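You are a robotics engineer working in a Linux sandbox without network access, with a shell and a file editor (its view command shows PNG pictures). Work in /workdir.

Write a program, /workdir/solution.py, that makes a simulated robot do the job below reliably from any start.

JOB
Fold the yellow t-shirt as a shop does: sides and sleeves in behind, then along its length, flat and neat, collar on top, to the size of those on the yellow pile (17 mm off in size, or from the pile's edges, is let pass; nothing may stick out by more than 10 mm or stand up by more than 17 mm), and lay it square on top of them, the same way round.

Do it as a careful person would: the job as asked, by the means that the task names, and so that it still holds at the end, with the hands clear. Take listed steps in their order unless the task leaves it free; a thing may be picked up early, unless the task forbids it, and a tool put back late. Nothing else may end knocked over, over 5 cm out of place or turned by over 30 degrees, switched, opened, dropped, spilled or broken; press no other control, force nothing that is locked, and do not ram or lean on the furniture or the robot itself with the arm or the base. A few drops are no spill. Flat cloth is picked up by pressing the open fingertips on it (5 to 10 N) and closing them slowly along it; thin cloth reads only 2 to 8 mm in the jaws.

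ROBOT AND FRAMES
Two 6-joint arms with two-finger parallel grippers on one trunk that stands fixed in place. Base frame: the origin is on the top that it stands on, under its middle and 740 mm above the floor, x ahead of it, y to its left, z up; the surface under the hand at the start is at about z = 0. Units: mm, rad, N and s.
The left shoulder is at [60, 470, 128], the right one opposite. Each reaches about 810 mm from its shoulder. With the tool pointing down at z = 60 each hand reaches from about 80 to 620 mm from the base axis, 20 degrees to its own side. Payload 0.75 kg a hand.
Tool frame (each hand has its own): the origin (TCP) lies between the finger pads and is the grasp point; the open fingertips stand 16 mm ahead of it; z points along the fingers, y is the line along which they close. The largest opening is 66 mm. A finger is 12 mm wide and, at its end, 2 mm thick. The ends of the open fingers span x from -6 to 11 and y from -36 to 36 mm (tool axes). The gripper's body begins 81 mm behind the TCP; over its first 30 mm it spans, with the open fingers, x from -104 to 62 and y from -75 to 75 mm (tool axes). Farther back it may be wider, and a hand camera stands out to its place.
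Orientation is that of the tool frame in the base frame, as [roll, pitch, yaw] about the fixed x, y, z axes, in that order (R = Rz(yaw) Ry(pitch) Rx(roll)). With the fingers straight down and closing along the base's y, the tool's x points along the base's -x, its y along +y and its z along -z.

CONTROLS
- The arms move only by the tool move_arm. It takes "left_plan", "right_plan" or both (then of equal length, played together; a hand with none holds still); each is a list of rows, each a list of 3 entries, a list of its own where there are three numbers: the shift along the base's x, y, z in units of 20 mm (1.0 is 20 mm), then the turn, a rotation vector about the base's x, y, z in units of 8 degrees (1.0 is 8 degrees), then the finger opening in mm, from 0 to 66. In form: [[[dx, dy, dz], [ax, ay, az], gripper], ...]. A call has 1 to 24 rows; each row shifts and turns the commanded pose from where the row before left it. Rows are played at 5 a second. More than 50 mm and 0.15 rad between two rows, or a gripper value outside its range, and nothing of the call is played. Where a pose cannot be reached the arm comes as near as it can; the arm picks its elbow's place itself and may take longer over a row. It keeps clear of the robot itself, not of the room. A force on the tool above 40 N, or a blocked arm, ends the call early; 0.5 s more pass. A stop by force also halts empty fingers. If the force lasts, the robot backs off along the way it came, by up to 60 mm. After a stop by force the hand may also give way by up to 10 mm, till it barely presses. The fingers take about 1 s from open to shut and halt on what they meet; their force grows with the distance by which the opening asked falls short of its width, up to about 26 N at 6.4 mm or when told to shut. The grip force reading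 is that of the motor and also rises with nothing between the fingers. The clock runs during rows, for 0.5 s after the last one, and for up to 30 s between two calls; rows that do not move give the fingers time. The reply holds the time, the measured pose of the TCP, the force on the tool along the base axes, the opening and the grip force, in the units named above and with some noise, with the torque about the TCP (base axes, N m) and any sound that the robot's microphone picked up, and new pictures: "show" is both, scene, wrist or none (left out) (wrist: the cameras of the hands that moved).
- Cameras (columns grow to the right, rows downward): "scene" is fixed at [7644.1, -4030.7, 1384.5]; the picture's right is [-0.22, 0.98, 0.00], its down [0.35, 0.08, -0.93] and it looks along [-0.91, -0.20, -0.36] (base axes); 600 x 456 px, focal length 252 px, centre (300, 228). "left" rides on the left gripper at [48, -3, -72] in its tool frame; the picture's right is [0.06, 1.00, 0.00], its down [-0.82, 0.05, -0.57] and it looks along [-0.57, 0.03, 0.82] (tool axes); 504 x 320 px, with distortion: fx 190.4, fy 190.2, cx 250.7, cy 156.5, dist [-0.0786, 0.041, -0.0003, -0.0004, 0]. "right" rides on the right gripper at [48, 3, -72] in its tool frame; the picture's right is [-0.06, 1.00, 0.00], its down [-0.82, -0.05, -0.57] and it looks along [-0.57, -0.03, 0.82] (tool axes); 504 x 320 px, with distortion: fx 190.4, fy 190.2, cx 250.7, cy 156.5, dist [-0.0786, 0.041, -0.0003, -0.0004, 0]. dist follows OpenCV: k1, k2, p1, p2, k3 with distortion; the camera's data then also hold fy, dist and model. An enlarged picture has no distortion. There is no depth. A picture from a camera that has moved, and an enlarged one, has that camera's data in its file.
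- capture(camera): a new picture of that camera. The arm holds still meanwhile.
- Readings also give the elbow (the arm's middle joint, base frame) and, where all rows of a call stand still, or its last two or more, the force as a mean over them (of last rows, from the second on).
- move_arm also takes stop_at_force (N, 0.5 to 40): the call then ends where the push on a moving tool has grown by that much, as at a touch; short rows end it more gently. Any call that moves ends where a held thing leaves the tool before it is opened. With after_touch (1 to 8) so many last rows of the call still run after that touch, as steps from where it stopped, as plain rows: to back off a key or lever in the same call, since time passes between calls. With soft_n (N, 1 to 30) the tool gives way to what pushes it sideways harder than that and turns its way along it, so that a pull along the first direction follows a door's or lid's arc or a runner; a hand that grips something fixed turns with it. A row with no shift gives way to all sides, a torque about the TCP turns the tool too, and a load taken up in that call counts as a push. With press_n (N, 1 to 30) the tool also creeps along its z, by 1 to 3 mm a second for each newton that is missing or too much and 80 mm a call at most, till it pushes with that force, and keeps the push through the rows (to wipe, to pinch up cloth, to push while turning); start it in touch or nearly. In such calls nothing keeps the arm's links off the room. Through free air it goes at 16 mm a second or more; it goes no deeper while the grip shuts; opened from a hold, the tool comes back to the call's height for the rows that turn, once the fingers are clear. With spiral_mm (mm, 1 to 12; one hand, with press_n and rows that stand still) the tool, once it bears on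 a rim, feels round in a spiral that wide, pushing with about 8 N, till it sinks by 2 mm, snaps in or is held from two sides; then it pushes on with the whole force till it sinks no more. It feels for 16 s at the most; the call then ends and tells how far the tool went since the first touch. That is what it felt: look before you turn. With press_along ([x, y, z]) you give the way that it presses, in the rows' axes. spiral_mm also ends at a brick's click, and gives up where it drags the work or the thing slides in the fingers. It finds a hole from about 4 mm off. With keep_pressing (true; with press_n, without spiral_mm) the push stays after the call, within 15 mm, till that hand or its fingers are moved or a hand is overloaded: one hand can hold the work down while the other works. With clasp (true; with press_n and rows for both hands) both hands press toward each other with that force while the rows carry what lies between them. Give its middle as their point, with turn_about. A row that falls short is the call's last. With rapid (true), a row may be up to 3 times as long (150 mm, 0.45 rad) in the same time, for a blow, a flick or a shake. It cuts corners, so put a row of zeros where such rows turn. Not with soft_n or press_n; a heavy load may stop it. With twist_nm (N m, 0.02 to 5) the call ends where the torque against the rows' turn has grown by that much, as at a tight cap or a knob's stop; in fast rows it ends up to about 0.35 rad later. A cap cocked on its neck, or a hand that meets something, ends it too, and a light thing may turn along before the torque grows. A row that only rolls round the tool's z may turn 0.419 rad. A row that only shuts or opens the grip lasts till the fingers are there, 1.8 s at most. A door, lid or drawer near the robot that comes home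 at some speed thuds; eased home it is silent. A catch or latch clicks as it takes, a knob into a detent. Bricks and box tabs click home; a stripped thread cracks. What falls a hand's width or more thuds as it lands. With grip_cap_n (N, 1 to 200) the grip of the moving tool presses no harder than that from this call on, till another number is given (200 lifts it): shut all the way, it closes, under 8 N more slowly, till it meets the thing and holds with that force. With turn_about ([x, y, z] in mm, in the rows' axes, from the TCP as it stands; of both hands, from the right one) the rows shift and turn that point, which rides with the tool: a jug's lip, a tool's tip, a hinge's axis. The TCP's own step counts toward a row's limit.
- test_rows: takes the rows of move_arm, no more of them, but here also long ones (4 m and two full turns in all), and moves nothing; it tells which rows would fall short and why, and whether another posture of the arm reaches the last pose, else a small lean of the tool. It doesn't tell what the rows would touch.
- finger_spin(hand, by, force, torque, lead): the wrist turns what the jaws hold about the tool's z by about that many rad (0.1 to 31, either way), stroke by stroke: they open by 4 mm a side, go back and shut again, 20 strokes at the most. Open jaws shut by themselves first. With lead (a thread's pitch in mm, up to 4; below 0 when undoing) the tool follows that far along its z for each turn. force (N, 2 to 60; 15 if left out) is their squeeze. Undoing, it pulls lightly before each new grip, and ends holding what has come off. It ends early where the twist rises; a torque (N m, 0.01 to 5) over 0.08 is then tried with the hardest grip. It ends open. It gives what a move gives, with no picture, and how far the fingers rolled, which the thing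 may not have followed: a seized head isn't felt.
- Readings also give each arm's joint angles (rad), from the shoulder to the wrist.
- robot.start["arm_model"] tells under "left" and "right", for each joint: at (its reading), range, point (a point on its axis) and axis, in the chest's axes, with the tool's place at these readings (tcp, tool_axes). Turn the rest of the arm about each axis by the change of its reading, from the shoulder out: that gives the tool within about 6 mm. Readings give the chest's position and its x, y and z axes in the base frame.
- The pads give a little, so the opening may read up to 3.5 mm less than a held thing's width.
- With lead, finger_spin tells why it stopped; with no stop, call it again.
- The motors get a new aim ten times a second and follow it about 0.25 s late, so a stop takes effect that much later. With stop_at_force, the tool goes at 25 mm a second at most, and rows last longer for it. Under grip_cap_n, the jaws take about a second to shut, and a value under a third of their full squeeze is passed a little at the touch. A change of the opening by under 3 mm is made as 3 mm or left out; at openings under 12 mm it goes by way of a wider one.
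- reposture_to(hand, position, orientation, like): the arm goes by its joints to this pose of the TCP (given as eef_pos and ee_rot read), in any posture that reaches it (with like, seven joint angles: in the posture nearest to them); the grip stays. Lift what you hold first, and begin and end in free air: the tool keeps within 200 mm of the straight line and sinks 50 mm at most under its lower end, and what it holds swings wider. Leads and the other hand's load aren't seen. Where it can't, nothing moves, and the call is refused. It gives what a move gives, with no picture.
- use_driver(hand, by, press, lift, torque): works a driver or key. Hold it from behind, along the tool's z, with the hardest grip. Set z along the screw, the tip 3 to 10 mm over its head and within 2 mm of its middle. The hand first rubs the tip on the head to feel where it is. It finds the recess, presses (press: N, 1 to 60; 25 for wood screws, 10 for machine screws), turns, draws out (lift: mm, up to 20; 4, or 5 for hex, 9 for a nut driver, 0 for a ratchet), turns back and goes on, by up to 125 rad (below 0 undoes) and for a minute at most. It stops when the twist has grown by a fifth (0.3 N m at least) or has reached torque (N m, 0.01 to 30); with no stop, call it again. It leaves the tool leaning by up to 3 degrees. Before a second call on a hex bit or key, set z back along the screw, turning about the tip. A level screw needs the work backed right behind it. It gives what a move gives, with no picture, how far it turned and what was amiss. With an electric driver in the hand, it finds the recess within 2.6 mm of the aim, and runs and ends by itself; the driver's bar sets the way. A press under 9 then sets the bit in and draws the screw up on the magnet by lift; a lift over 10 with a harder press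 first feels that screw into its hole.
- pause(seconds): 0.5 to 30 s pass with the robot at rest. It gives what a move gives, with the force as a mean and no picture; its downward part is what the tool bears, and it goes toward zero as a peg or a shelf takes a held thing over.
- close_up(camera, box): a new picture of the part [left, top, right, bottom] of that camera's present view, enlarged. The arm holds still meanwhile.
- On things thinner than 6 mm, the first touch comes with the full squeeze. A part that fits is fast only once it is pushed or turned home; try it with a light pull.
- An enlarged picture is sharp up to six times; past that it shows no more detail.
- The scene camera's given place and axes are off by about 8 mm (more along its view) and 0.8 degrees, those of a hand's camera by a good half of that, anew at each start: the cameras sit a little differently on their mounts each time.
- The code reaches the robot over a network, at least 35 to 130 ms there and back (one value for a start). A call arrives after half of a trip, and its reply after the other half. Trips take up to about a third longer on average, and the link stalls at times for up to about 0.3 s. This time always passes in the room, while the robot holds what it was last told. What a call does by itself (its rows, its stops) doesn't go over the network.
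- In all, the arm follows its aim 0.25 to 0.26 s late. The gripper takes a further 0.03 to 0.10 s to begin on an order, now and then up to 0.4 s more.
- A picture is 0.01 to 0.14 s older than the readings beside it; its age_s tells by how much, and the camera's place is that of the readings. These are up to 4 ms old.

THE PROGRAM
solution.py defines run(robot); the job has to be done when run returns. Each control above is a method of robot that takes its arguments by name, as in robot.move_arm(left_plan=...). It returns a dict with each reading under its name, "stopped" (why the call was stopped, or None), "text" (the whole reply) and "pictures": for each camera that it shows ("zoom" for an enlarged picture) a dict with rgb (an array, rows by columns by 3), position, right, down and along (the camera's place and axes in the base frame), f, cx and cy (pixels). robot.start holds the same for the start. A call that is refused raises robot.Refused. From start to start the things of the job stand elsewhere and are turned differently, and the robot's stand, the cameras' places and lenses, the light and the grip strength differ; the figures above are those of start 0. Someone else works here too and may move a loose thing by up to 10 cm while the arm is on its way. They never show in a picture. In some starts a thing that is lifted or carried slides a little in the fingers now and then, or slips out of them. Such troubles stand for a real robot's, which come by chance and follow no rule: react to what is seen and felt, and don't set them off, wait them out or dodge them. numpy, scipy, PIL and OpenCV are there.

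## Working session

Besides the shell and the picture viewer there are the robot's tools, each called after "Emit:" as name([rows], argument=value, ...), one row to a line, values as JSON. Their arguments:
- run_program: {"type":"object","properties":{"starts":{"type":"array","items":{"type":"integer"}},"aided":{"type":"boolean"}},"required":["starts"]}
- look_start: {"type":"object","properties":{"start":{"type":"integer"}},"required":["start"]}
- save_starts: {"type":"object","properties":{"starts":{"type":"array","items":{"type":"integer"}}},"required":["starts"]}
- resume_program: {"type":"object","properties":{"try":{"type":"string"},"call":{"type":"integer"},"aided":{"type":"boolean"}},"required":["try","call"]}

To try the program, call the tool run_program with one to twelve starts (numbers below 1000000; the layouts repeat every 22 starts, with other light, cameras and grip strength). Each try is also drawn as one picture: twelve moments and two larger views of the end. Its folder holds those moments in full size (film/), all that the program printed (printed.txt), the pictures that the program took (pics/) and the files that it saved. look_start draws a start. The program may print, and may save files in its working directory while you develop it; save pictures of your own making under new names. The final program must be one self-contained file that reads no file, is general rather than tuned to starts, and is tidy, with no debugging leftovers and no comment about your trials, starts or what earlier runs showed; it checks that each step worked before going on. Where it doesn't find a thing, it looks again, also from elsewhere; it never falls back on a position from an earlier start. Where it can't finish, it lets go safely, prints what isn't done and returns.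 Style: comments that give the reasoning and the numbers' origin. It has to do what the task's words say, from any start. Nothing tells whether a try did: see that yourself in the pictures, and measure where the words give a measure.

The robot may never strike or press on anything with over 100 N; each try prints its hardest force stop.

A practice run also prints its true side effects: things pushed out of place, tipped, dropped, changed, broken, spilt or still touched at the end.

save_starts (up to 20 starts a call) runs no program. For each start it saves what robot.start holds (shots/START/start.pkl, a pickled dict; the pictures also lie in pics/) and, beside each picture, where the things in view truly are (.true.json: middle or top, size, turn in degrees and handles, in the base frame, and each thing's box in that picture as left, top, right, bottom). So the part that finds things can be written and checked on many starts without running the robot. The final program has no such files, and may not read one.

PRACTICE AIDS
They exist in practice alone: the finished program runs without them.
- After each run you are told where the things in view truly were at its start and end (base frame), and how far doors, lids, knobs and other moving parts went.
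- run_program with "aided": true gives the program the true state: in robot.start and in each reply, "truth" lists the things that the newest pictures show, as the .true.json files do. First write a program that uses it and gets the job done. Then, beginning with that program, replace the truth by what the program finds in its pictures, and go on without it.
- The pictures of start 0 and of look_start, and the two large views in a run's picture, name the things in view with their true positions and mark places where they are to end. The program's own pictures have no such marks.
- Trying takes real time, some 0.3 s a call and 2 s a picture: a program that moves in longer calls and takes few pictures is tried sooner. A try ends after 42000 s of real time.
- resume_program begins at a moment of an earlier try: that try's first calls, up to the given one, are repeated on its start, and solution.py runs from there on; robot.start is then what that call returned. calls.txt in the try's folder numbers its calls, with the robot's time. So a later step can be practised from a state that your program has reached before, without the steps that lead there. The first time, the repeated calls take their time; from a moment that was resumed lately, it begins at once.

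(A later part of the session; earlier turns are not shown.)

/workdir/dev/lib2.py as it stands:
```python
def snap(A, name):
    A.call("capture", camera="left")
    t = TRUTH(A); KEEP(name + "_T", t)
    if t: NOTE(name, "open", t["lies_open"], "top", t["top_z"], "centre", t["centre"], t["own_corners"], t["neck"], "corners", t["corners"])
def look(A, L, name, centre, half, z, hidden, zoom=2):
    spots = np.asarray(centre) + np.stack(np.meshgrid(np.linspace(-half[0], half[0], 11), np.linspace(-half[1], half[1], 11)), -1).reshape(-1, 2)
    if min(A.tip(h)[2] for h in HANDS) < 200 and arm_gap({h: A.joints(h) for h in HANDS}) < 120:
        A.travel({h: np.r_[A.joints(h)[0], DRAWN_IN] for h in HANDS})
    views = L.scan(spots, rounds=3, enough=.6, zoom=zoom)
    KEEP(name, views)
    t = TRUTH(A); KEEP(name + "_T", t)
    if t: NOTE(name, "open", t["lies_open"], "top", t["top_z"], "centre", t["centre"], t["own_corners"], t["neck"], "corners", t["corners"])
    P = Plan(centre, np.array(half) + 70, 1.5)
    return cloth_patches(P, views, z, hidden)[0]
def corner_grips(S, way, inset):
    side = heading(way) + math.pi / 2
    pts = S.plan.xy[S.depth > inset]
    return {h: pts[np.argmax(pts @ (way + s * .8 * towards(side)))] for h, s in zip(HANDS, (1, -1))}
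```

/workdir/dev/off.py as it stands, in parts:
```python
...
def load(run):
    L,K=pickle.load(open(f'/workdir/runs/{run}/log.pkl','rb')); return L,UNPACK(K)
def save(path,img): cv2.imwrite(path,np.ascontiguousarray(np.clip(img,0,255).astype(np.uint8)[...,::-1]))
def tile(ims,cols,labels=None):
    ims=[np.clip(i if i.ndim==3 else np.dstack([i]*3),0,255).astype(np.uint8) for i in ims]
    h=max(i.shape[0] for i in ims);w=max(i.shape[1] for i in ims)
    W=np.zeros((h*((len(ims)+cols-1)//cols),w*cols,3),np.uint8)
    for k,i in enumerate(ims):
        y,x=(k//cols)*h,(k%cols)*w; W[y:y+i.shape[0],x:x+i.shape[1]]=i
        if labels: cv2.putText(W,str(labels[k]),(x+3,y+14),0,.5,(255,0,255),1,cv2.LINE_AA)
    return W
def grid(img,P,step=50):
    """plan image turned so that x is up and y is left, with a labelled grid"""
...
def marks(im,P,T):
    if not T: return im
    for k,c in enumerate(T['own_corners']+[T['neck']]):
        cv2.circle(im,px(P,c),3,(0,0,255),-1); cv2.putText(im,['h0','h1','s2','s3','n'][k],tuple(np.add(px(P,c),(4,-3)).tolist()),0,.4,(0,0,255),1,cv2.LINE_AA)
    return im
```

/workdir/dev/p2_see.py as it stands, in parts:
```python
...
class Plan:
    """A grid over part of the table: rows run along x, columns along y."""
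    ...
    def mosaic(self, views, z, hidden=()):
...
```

Emit:
run_program(starts=[13,35,57,79,101,123,145,167,189,211,233,255], aided=true)

```text
start 13: the program ran to its end; ended at 215 s after 273 calls; force stops 0; side effects: none; picture: runs/016_start13/film.png
truly, at the start (base frame, mm): yellow t-shirt middle [195.0, 89.0, 24.0], its own corners (two of the hem, then the upper outer ends) [[177.0, 113.0, 1.0], [174.0, 88.0, 1.0], [235.0, 52.0, 1.0], [114.0, 73.0, 7.0]], the middle of its top edge [251.0, 112.0, 10.0], 24% lying open; tape roll middle [531.0, -497.0, 24.0], turned -90.0 degrees; folded yellow t-shirt middle [229.0, -265.0, 52.0], turned -118.0 degrees; folded yellow t-shirt middle [225.0, -260.0, 31.0], turned -117.0 degrees; folded yellow t-shirt middle [228.0, -268.0, 10.0], turned -120.0 degrees; forme leaflet middle [552.0, -788.0, 133.0], turned 0.0 degrees; card box middle [761.0, -476.0, 18.0], turned 98.0 degrees
truly, at the end (base frame, mm): yellow t-shirt middle [244.0, -278.0, 79.0], its own corners (two of the hem, then the upper outer ends) [[330.0, -286.0, 69.0], [259.0, -359.0, 69.0], [244.0, -268.0, 72.0], [377.0, -279.0, 31.0]], the middle of its top edge [304.0, -276.0, 64.0], 27% lying open; folded yellow t-shirt middle [229.0, -265.0, 52.0], turned -118.0 degrees; tape roll middle [531.0, -497.0, 24.0], turned -90.0 degrees; folded yellow t-shirt middle [225.0, -260.0, 31.0], turned -117.0 degrees; folded yellow t-shirt middle [228.0, -268.0, 10.0], turned -120.0 degrees; forme leaflet middle [552.0, -788.0, 133.0], turned 0.0 degrees

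start 35: the program ran to its end; ended at 211 s after 286 calls; force stops 0; side effects: none; picture: runs/016_start35/film.png
truly, at the start (base frame, mm): yellow t-shirt middle [195.0, 89.0, 24.0], its own corners (two of the hem, then the upper outer ends) [[177.0, 113.0, 1.0], [174.0, 88.0, 1.0], [235.0, 52.0, 1.0], [114.0, 73.0, 7.0]], the middle of its top edge [251.0, 112.0, 10.0], 24% lying open; tape roll middle [531.0, -497.0, 24.0], turned -90.0 degrees; folded yellow t-shirt middle [229.0, -265.0, 52.0], turned -118.0 degrees; folded yellow t-shirt middle [225.0, -260.0, 31.0], turned -117.0 degrees; folded yellow t-shirt middle [228.0, -268.0, 10.0], turned -120.0 degrees; forme leaflet middle [552.0, -788.0, 133.0], turned 0.0 degrees; card box middle [761.0, -476.0, 18.0], turned 98.0 degrees
truly, at the end (base frame, mm): yellow t-shirt middle [238.0, -282.0, 83.0], its own corners (two of the hem, then the upper outer ends) [[363.0, -273.0, 53.0], [266.0, -383.0, 64.0], [228.0, -259.0, 81.0], [350.0, -311.0, 50.0]], the middle of its top edge [304.0, -289.0, 64.0], 24% lying open; folded yellow t-shirt middle [229.0, -265.0, 52.0], turned -118.0 degrees; tape roll middle [531.0, -497.0, 24.0], turned -90.0 degrees; folded yellow t-shirt middle [225.0, -260.0, 31.0], turned -117.0 degrees; folded yellow t-shirt middle [228.0, -268.0, 10.0], turned -120.0 degrees; forme leaflet middle [552.0, -788.0, 133.0], turned 0.0 degrees

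start 57: the program ran to its end; ended at 218 s after 263 calls; force stops 0; side effects: none; picture: runs/016_start57/film.png
truly, at the start (base frame, mm): yellow t-shirt middle [195.0, 89.0, 24.0], its own corners (two of the hem, then the upper outer ends) [[177.0, 113.0, 1.0], [174.0, 88.0, 1.0], [235.0, 52.0, 1.0], [114.0, 73.0, 7.0]], the middle of its top edge [251.0, 112.0, 10.0], 24% lying open; tape roll middle [531.0, -497.0, 24.0], turned -90.0 degrees; folded yellow t-shirt middle [229.0, -265.0, 52.0], turned -118.0 degrees; folded yellow t-shirt middle [225.0, -260.0, 31.0], turned -117.0 degrees; folded yellow t-shirt middle [228.0, -268.0, 10.0], turned -120.0 degrees; forme leaflet middle [552.0, -788.0, 133.0], turned 0.0 degrees; card box middle [761.0, -476.0, 18.0], turned 98.0 degrees
truly, at the end (base frame, mm): yellow t-shirt middle [320.0, -326.0, 44.0], its own corners (two of the hem, then the upper outer ends) [[311.0, -179.0, 72.0], [92.0, -282.0, 57.0], [352.0, -363.0, 1.0], [423.0, -288.0, 1.0]], the middle of its top edge [469.0, -422.0, 9.0], 45% lying open; folded yellow t-shirt middle [229.0, -265.0, 52.0], turned -118.0 degrees; folded yellow t-shirt middle [225.0, -260.0, 31.0], turned -117.0 degrees; tape roll middle [531.0, -497.0, 24.0], turned -90.0 degrees; folded yellow t-shirt middle [228.0, -268.0, 10.0], turned -120.0 degrees; forme leaflet middle [552.0, -788.0, 133.0], turned 0.0 degrees

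start 79: the program ran to its end; ended at 219 s after 276 calls; force stops 0; side effects: none; picture: runs/016_start79/film.png
truly, at the start (base frame, mm): yellow t-shirt middle [195.0, 89.0, 24.0], its own corners (two of the hem, then the upper outer ends) [[177.0, 113.0, 1.0], [174.0, 88.0, 1.0], [235.0, 52.0, 1.0], [114.0, 73.0, 7.0]], the middle of its top edge [251.0, 112.0, 10.0], 24% lying open; tape roll middle [531.0, -497.0, 24.0], turned -90.0 degrees; folded yellow t-shirt middle [229.0, -265.0, 52.0], turned -118.0 degrees; folded yellow t-shirt middle [225.0, -260.0, 31.0], turned -117.0 degrees; folded yellow t-shirt middle [228.0, -268.0, 10.0], turned -120.0 degrees; forme leaflet middle [552.0, -788.0, 133.0], turned 0.0 degrees; card box middle [761.0, -476.0, 18.0], turned 98.0 degrees
truly, at the end (base frame, mm): yellow t-shirt middle [246.0, -265.0, 77.0], its own corners (two of the hem, then the upper outer ends) [[318.0, -227.0, 73.0], [265.0, -324.0, 75.0], [300.0, -371.0, 19.0], [371.0, -224.0, 7.0]], the middle of its top edge [277.0, -288.0, 64.0], 32% lying open; folded yellow t-shirt middle [229.0, -265.0, 52.0], turned -118.0 degrees; folded yellow t-shirt middle [225.0, -260.0, 31.0], turned -117.0 degrees; tape roll middle [531.0, -497.0, 24.0], turned -90.0 degrees; folded yellow t-shirt middle [228.0, -268.0, 10.0], turned -120.0 degrees; forme leaflet middle [552.0, -788.0, 133.0], turned 0.0 degrees

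start 101: the program ran to its end; ended at 215 s after 259 calls; force stops 0; side effects: none; picture: runs/016_start101/film.png
truly, at the start (base frame, mm): yellow t-shirt middle [195.0, 89.0, 24.0], its own corners (two of the hem, then the upper outer ends) [[177.0, 113.0, 1.0], [174.0, 88.0, 1.0], [235.0, 52.0, 1.0], [114.0, 73.0, 7.0]], the middle of its top edge [251.0, 112.0, 10.0], 24% lying open; tape roll middle [531.0, -497.0, 24.0], turned -90.0 degrees; folded yellow t-shirt middle [229.0, -265.0, 52.0], turned -118.0 degrees; folded yellow t-shirt middle [225.0, -260.0, 31.0], turned -117.0 degrees; folded yellow t-shirt middle [228.0, -268.0, 10.0], turned -120.0 degrees; forme leaflet middle [552.0, -788.0, 133.0], turned 0.0 degrees; card box middle [761.0, -476.0, 18.0], turned 98.0 degrees
truly, at the end (base frame, mm): yellow t-shirt middle [236.0, -275.0, 81.0], its own corners (two of the hem, then the upper outer ends) [[323.0, -261.0, 66.0], [241.0, -296.0, 76.0], [269.0, -309.0, 78.0], [367.0, -313.0, 36.0]], the middle of its top edge [285.0, -289.0, 64.0], 27% lying open; folded yellow t-shirt middle [229.0, -265.0, 52.0], turned -118.0 degrees; folded yellow t-shirt middle [225.0, -260.0, 31.0], turned -117.0 degrees; folded yellow t-shirt middle [228.0, -268.0, 10.0], turned -120.0 degrees; tape roll middle [531.0, -497.0, 24.0], turned -90.0 degrees; forme leaflet middle [552.0, -788.0, 133.0], turned 0.0 degrees

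start 123: the program ran to its end; ended at 263 s after 330 calls; force stops 1, the hardest at 40 N; side effects: none; picture: runs/016_start123/film.png
truly, at the start (base frame, mm): yellow t-shirt middle [195.0, 89.0, 24.0], its own corners (two of the hem, then the upper outer ends) [[177.0, 113.0, 1.0], [174.0, 88.0, 1.0], [235.0, 52.0, 1.0], [114.0, 73.0, 7.0]], the middle of its top edge [251.0, 112.0, 10.0], 24% lying open; tape roll middle [531.0, -497.0, 24.0], turned -90.0 degrees; folded yellow t-shirt middle [229.0, -265.0, 52.0], turned -118.0 degrees; folded yellow t-shirt middle [225.0, -260.0, 31.0], turned -117.0 degrees; folded yellow t-shirt middle [228.0, -268.0, 10.0], turned -120.0 degrees; forme leaflet middle [552.0, -788.0, 133.0], turned 0.0 degrees; card box middle [761.0, -476.0, 18.0], turned 98.0 degrees
truly, at the end (base frame, mm): yellow t-shirt middle [348.0, -334.0, 44.0], its own corners (two of the hem, then the upper outer ends) [[313.0, -318.0, 64.0], [109.0, -296.0, 77.0], [404.0, -392.0, 1.0], [508.0, -331.0, 10.0]], the middle of its top edge [468.0, -359.0, 2.0], 38% lying open; folded yellow t-shirt middle [229.0, -265.0, 52.0], turned -118.0 degrees; folded yellow t-shirt middle [225.0, -260.0, 31.0], turned -117.0 degrees; tape roll middle [531.0, -497.0, 24.0], turned -90.0 degrees; folded yellow t-shirt middle [228.0, -268.0, 10.0], turned -120.0 degrees; forme leaflet middle [552.0, -788.0, 133.0], turned 0.0 degrees

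start 145: the program ran to its end; ended at 200 s after 234 calls; force stops 0; side effects: none; picture: runs/016_start145/film.png
truly, at the start (base frame, mm): yellow t-shirt middle [195.0, 89.0, 24.0], its own corners (two of the hem, then the upper outer ends) [[177.0, 113.0, 1.0], [174.0, 88.0, 1.0], [235.0, 52.0, 1.0], [114.0, 73.0, 7.0]], the middle of its top edge [251.0, 112.0, 10.0], 24% lying open; tape roll middle [531.0, -497.0, 24.0], turned -90.0 degrees; folded yellow t-shirt middle [229.0, -265.0, 52.0], turned -118.0 degrees; folded yellow t-shirt middle [225.0, -260.0, 31.0], turned -117.0 degrees; folded yellow t-shirt middle [228.0, -268.0, 10.0], turned -120.0 degrees; forme leaflet middle [552.0, -788.0, 133.0], turned 0.0 degrees; card box middle [761.0, -476.0, 18.0], turned 98.0 degrees
truly, at the end (base frame, mm): yellow t-shirt middle [253.0, -274.0, 77.0], its own corners (two of the hem, then the upper outer ends) [[312.0, -244.0, 64.0], [246.0, -325.0, 68.0], [264.0, -371.0, 74.0], [389.0, -236.0, 1.0]], the middle of its top edge [295.0, -334.0, 64.0], 29% lying open; folded yellow t-shirt middle [229.0, -265.0, 52.0], turned -118.0 degrees; folded yellow t-shirt middle [225.0, -260.0, 31.0], turned -117.0 degrees; tape roll middle [531.0, -497.0, 24.0], turned -90.0 degrees; folded yellow t-shirt middle [228.0, -268.0, 10.0], turned -120.0 degrees; forme leaflet middle [552.0, -788.0, 133.0], turned 0.0 degrees

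start 167: the program ran to its end; ended at 195 s after 265 calls; force stops 0; side effects: none; picture: runs/016_start167/film.png
truly, at the start (base frame, mm): yellow t-shirt middle [195.0, 89.0, 24.0], its own corners (two of the hem, then the upper outer ends) [[177.0, 113.0, 1.0], [174.0, 88.0, 1.0], [235.0, 52.0, 1.0], [114.0, 73.0, 7.0]], the middle of its top edge [251.0, 112.0, 10.0], 24% lying open; tape roll middle [531.0, -497.0, 24.0], turned -90.0 degrees; folded yellow t-shirt middle [229.0, -265.0, 52.0], turned -118.0 degrees; folded yellow t-shirt middle [225.0, -260.0, 31.0], turned -117.0 degrees; folded yellow t-shirt middle [228.0, -268.0, 10.0], turned -120.0 degrees; forme leaflet middle [552.0, -788.0, 133.0], turned 0.0 degrees; card box middle [761.0, -476.0, 18.0], turned 98.0 degrees
truly, at the end (base frame, mm): yellow t-shirt middle [242.0, -275.0, 80.0], its own corners (two of the hem, then the upper outer ends) [[299.0, -269.0, 74.0], [232.0, -384.0, 56.0], [227.0, -320.0, 84.0], [382.0, -273.0, 13.0]], the middle of its top edge [277.0, -300.0, 66.0], 29% lying open; folded yellow t-shirt middle [229.0, -265.0, 52.0], turned -118.0 degrees; tape roll middle [531.0, -497.0, 24.0], turned -90.0 degrees; folded yellow t-shirt middle [225.0, -260.0, 31.0], turned -117.0 degrees; folded yellow t-shirt middle [228.0, -268.0, 10.0], turned -120.0 degrees; forme leaflet middle [552.0, -788.0, 133.0], turned 0.0 degrees

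start 189: the program ran to its end; ended at 203 s after 259 calls; force stops 0; side effects: none; picture: runs/016_start189/film.png
truly, at the start (base frame, mm): yellow t-shirt middle [195.0, 89.0, 24.0], its own corners (two of the hem, then the upper outer ends) [[177.0, 113.0, 1.0], [174.0, 88.0, 1.0], [235.0, 52.0, 1.0], [114.0, 73.0, 7.0]], the middle of its top edge [251.0, 112.0, 10.0], 24% lying open; tape roll middle [531.0, -497.0, 24.0], turned -90.0 degrees; folded yellow t-shirt middle [229.0, -265.0, 52.0], turned -118.0 degrees; folded yellow t-shirt middle [225.0, -260.0, 31.0], turned -117.0 degrees; folded yellow t-shirt middle [228.0, -268.0, 10.0], turned -120.0 degrees; forme leaflet middle [552.0, -788.0, 133.0], turned 0.0 degrees; card box middle [761.0, -476.0, 18.0], turned 98.0 degrees
truly, at the end (base frame, mm): yellow t-shirt middle [244.0, -241.0, 66.0], its own corners (two of the hem, then the upper outer ends) [[338.0, -205.0, 19.0], [260.0, -329.0, 75.0], [239.0, -319.0, 86.0], [312.0, -118.0, 1.0]], the middle of its top edge [329.0, -304.0, 64.0], 32% lying open; folded yellow t-shirt middle [229.0, -265.0, 52.0], turned -118.0 degrees; folded yellow t-shirt middle [225.0, -260.0, 31.0], turned -117.0 degrees; tape roll middle [531.0, -497.0, 24.0], turned -90.0 degrees; folded yellow t-shirt middle [228.0, -268.0, 10.0], turned -120.0 degrees; forme leaflet middle [552.0, -788.0, 133.0], turned 0.0 degrees

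start 211: the program ran to its end; ended at 202 s after 237 calls; force stops 0; side effects: none; picture: runs/016_start211/film.png
truly, at the start (base frame, mm): yellow t-shirt middle [195.0, 89.0, 24.0], its own corners (two of the hem, then the upper outer ends) [[177.0, 113.0, 1.0], [174.0, 88.0, 1.0], [235.0, 52.0, 1.0], [114.0, 73.0, 7.0]], the middle of its top edge [251.0, 112.0, 10.0], 24% lying open; tape roll middle [531.0, -497.0, 24.0], turned -90.0 degrees; folded yellow t-shirt middle [229.0, -265.0, 52.0], turned -118.0 degrees; folded yellow t-shirt middle [225.0, -260.0, 31.0], turned -117.0 degrees; folded yellow t-shirt middle [228.0, -268.0, 10.0], turned -120.0 degrees; forme leaflet middle [552.0, -788.0, 133.0], turned 0.0 degrees; card box middle [761.0, -476.0, 18.0], turned 98.0 degrees
truly, at the end (base frame, mm): yellow t-shirt middle [223.0, -274.0, 84.0], its own corners (two of the hem, then the upper outer ends) [[354.0, -267.0, 61.0], [231.0, -373.0, 65.0], [243.0, -294.0, 67.0], [240.0, -307.0, 83.0]], the middle of its top edge [287.0, -316.0, 72.0], 25% lying open; folded yellow t-shirt middle [229.0, -265.0, 52.0], turned -118.0 degrees; folded yellow t-shirt middle [225.0, -260.0, 31.0], turned -117.0 degrees; tape roll middle [531.0, -497.0, 24.0], turned -90.0 degrees; folded yellow t-shirt middle [228.0, -268.0, 10.0], turned -120.0 degrees; forme leaflet middle [552.0, -788.0, 133.0], turned 0.0 degrees

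start 233: the program ran to its end; ended at 208 s after 246 calls; force stops 0; side effects: none; picture: runs/016_start233/film.png
truly, at the start (base frame, mm): tape roll middle [531.0, -497.0, 24.0], turned -90.0 degrees; folded yellow t-shirt middle [229.0, -265.0, 52.0], turned -118.0 degrees; folded yellow t-shirt middle [225.0, -260.0, 31.0], turned -117.0 degrees; folded yellow t-shirt middle [228.0, -268.0, 10.0], turned -120.0 degrees; forme leaflet middle [552.0, -788.0, 133.0], turned 0.0 degrees; card box middle [761.0, -476.0, 18.0], turned 98.0 degrees
truly, at the end (base frame, mm): yellow t-shirt middle [218.0, -278.0, 82.0], its own corners (two of the hem, then the upper outer ends) [[315.0, -267.0, 72.0], [235.0, -381.0, 57.0], [253.0, -329.0, 63.0], [211.0, -280.0, 74.0]], the middle of its top edge [286.0, -306.0, 64.0], 25% lying open; folded yellow t-shirt middle [229.0, -265.0, 52.0], turned -118.0 degrees; tape roll middle [531.0, -497.0, 24.0], turned -90.0 degrees; folded yellow t-shirt middle [225.0, -260.0, 31.0], turned -117.0 degrees; folded yellow t-shirt middle [228.0, -268.0, 10.0], turned -120.0 degrees; forme leaflet middle [552.0, -788.0, 133.0], turned 0.0 degrees

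start 255: the program ran to its end; ended at 213 s after 258 calls; force stops 0; side effects: none; picture: runs/016_start255/film.png
truly, at the start (base frame, mm): yellow t-shirt middle [195.0, 89.0, 24.0], its own corners (two of the hem, then the upper outer ends) [[177.0, 113.0, 1.0], [174.0, 88.0, 1.0], [235.0, 52.0, 1.0], [114.0, 73.0, 7.0]], the middle of its top edge [251.0, 112.0, 10.0], 24% lying open; tape roll middle [531.0, -497.0, 24.0], turned -90.0 degrees; folded yellow t-shirt middle [229.0, -265.0, 52.0], turned -118.0 degrees; folded yellow t-shirt middle [225.0, -260.0, 31.0], turned -117.0 degrees; folded yellow t-shirt middle [228.0, -268.0, 10.0], turned -120.0 degrees; forme leaflet middle [552.0, -788.0, 133.0], turned 0.0 degrees; card box middle [761.0, -476.0, 18.0], turned 98.0 degrees
truly, at the end (base frame, mm): yellow t-shirt middle [251.0, -251.0, 70.0], its own corners (two of the hem, then the upper outer ends) [[359.0, -246.0, 63.0], [226.0, -322.0, 64.0], [277.0, -318.0, 70.0], [316.0, -175.0, 1.0]], the middle of its top edge [353.0, -299.0, 51.0], 30% lying open; folded yellow t-shirt middle [229.0, -265.0, 52.0], turned -118.0 degrees; tape roll middle [531.0, -497.0, 24.0], turned -90.0 degrees; folded yellow t-shirt middle [225.0, -260.0, 31.0], turned -117.0 degrees; folded yellow t-shirt middle [228.0, -268.0, 10.0], turned -120.0 degrees; forme leaflet middle [552.0, -788.0, 133.0], turned 0.0 degrees
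```

```bash
cd /workdir/dev; cat > t12.py <<'E'
from off import *
R=sys.argv[1]; S=[int(x) for x in sys.argv[2].split(',')]
keys=sys.argv[3].split(',') if len(sys.argv)>3 else ['two0','side0','side1','side2','side3','side4','half','pile']
ims=[];lab=[]
for s in S:
    L,K=load(f'{R}_start{s}')
    for key in keys:
        if key=='two0' and 'two1' in K: key='two1'
        P=Plan((255,-265) if key=='pile' else (360,100),np.array([250,190]),1.6)
        m=P.mosaic(K[key],72 if key=='pile' else 6)[0] if K.get(key) else np.zeros(P.shape+(3,))
        m=(m-150)*1.35+130
        T=K.get(key+'_T')
        ims.append(marks(grid(m,P,100),P,T)); lab.append(f'{s} {key} {T["top_z"] if T else ""}')
save('/tmp/a.png',tile(ims,len(keys),lab))
E
python3 t12.py 016 13,101,189,35,123; for s in 13 35 57 79 101 123 145 167 189 211 233 255; do tail -1 ../runs/016_start$s/log.txt | cut -c1-30; done
```

```text
#272 t=215.1 wall=2863 rapid |
#285 t=211.1 wall=2771 rapid |
#262 t=218.0 wall=2875 rapid |
#275 t=218.4 wall=2918 rapid |
#258 t=214.6 wall=2864 rapid |
#329 t=262.9 wall=3071 rapid |
#233 t=199.8 wall=2683 rapid |
#264 t=194.7 wall=2805 rapid |
#258 t=203.2 wall=2797 rapid |
#236 t=202.1 wall=2878 rapid |
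#245 t=207.6 wall=2960 rapid |
#257 t=213.1 wall=2882 rapid |
```

View /tmp/a.png

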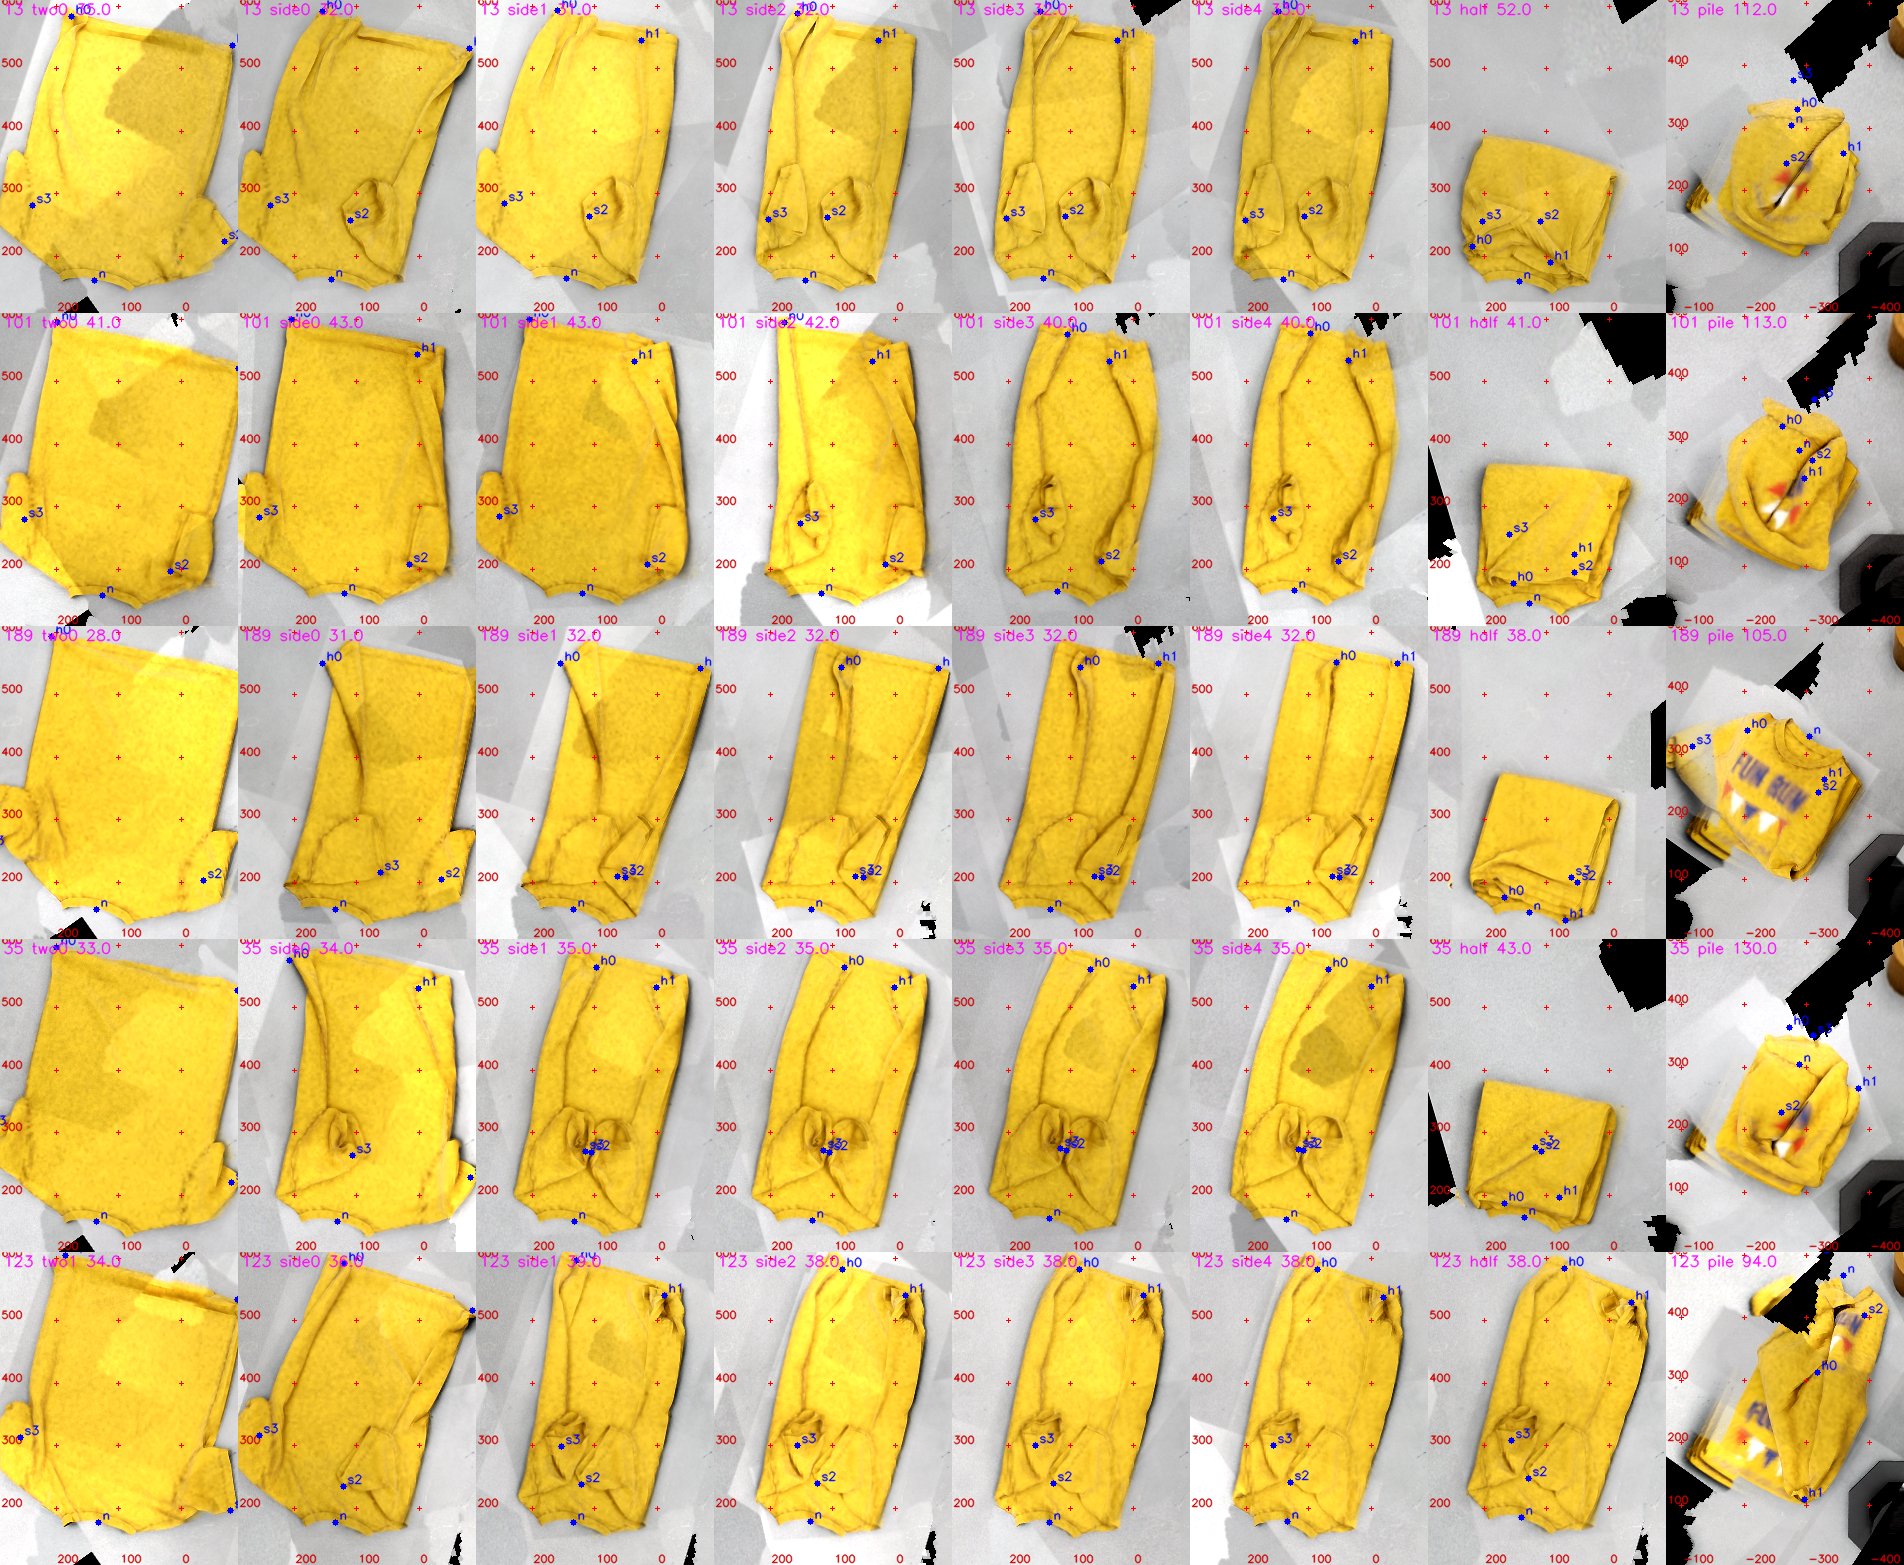

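```bash
cd /workdir/dev; python3 t12.py 016 211,57,145,233,79,167,255 two0,side0,side1,side2,side4,half,pile; python3 -c "
import cv2; a=cv2.imread('/tmp/a.png'); cv2.imwrite('/tmp/a.png',cv2.resize(a,None,fx=.9,fy=.9,interpolation=cv2.INTER_AREA))"
```

```text
(no output)
```

View /tmp/a.png

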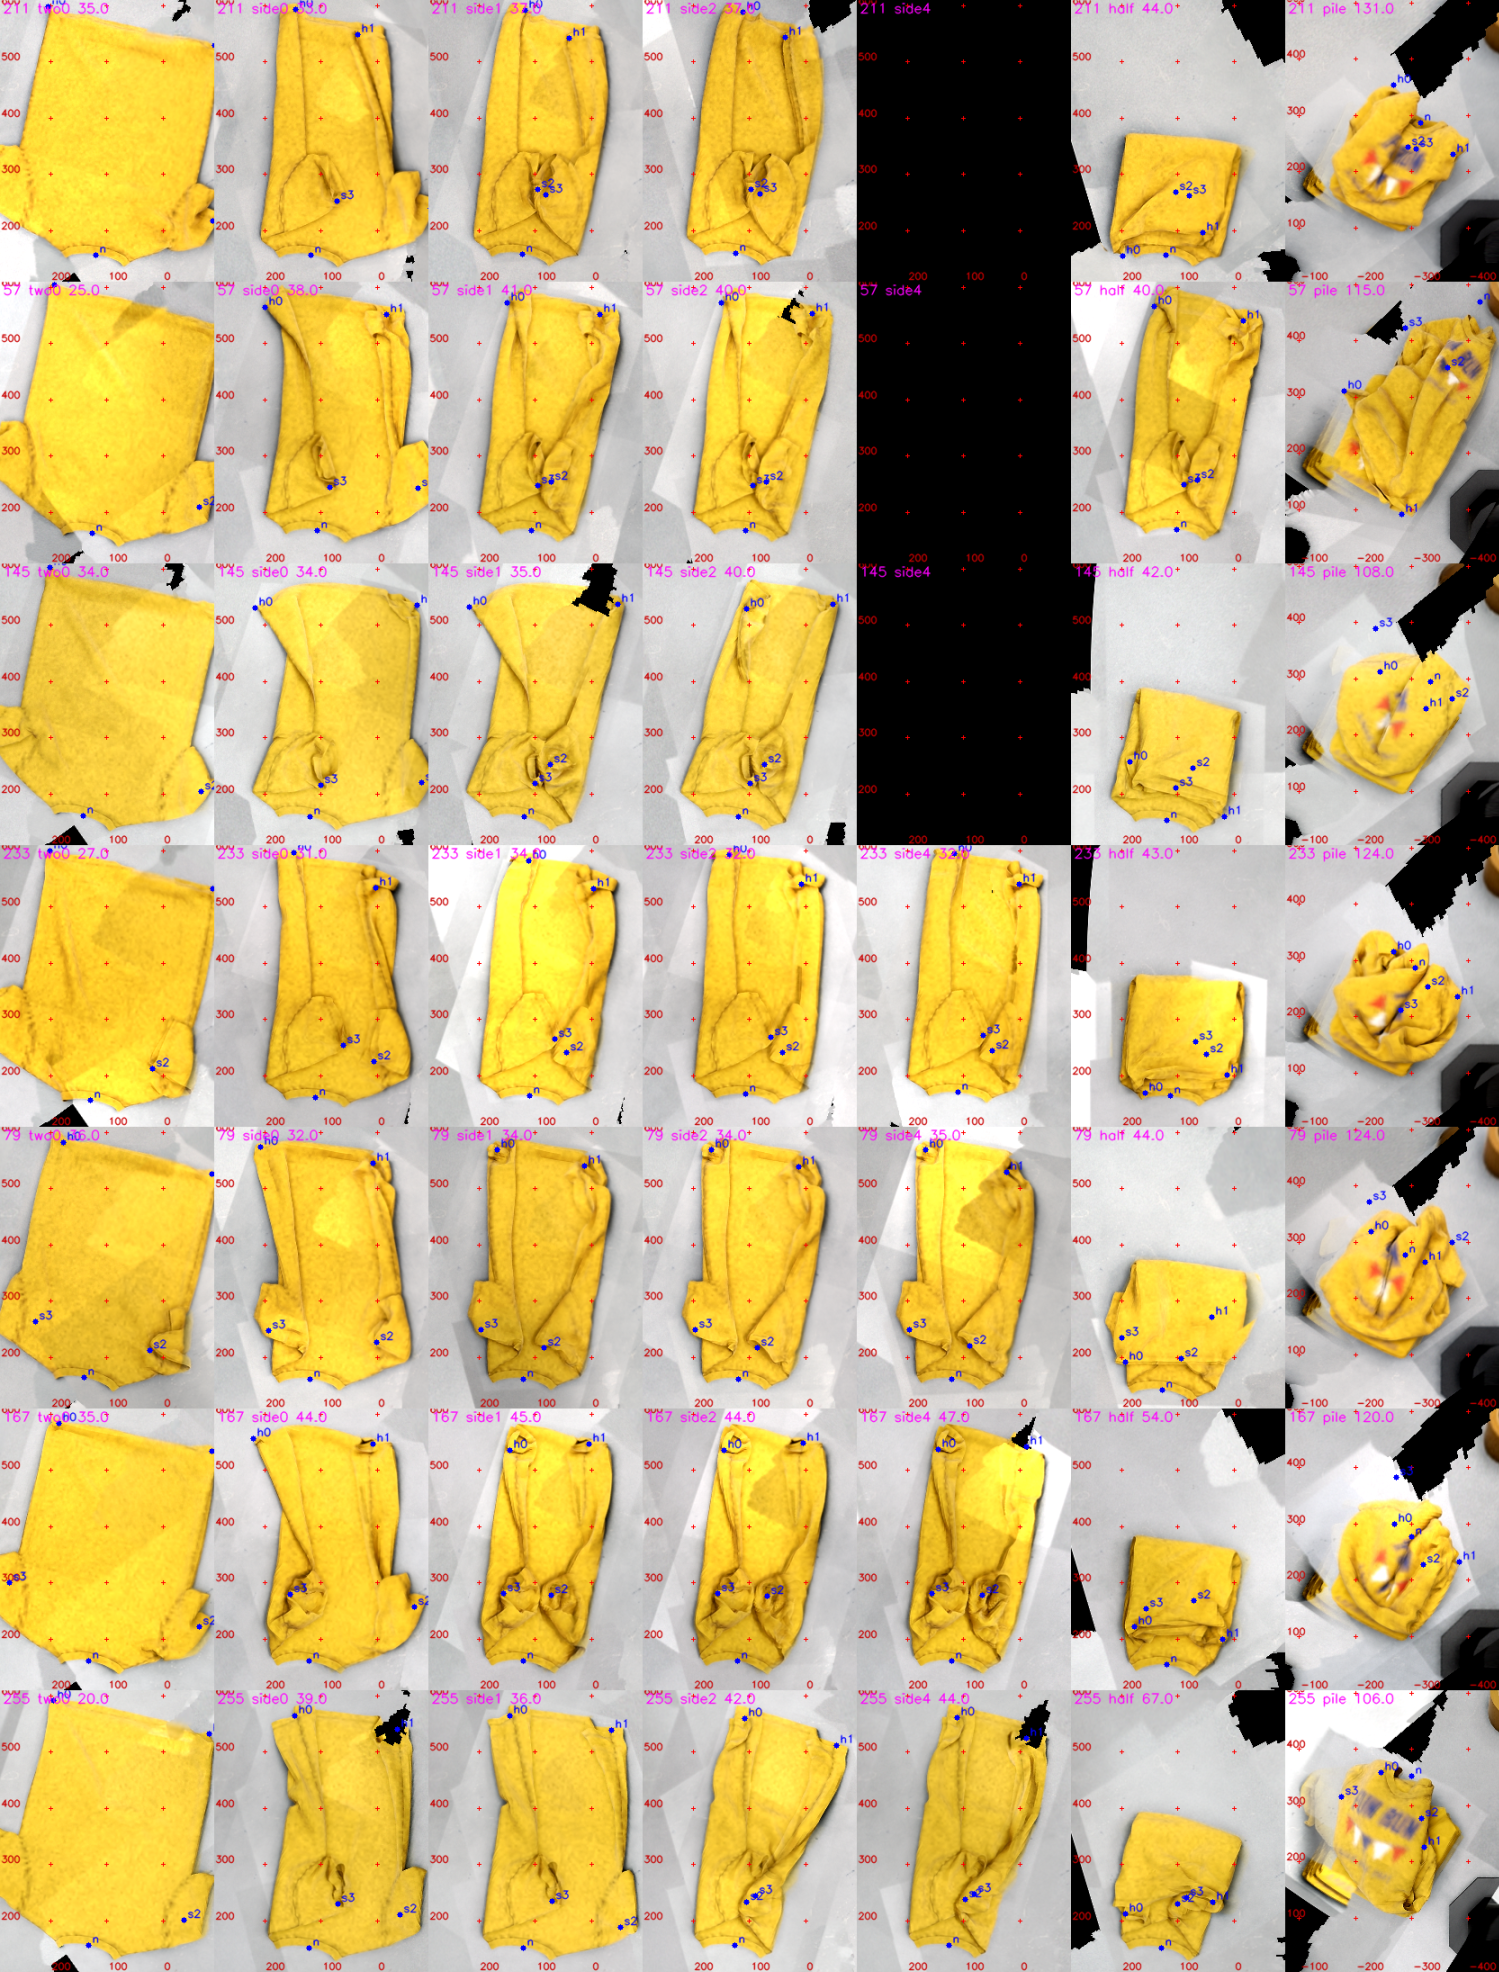

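```bash
cd /workdir; ls; ls dev runs | head -100; wc -l dev/p*.py dev/lib2.py dev/e9.py; cat dev/build.sh
```

```text
dev
pics
runs
shots
solution.py
start0
dev:
build.sh
e1.py
e2.py
e3.py
e4.py
e5.py
e6.py
e7.py
e8.py
e9.py
fake.py
fitk.py
fk.py
k13.py
keys.py
lib0.py
lib1.py
lib2.py
mont.py
off.py
old
old_p1_core.txt
p0_dev.py
p1_core.py
p2_see.py
p3_shape.py
p4_hands.py
p5_fold.py
sfm.py
t1.py
t10.py
t11.py
t12.py
t2.py
t3.py
t4.py
t5.py
t6.py
t7.py
t8.py
t9.py
x.py

runs:
001_start0
004_start17
005_start13
006_start13
007_start0
007_start13
007_start17
007_start21
009_start0
009_start13
009_start16
009_start17
009_start57
009_start79
010_start101
010_start123
010_start13
010_start145
010_start167
010_start189
010_start211
010_start233
010_start255
010_start35
010_start57
010_start79
011_start101
011_start123
011_start13
011_start145
011_start167
011_start189
011_start211
011_start233
011_start255
011_start35
011_start57
011_start79
012_start0
012_start1
012_start10
012_start2
012_start3
012_start4
012_start5
012_start6
012_start7
012_start8
012_start9
013_start11
013_start12
013_start13
013_start14
013_start15
013_start16
   44 dev/p0_dev.py
  575 dev/p1_core.py
  157 dev/p2_see.py
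   92 dev/p3_shape.py
  129 dev/p4_hands.py
  140 dev/p5_fold.py
   18 dev/lib2.py
   77 dev/e9.py
 1232 total
#!/bin/bash
cd /workdir/dev; cat p0_dev.py p[1-8]_*.py "$@" > ../solution.py; python3 -m py_compile ../solution.py; rm -rf ../__pycache__
```

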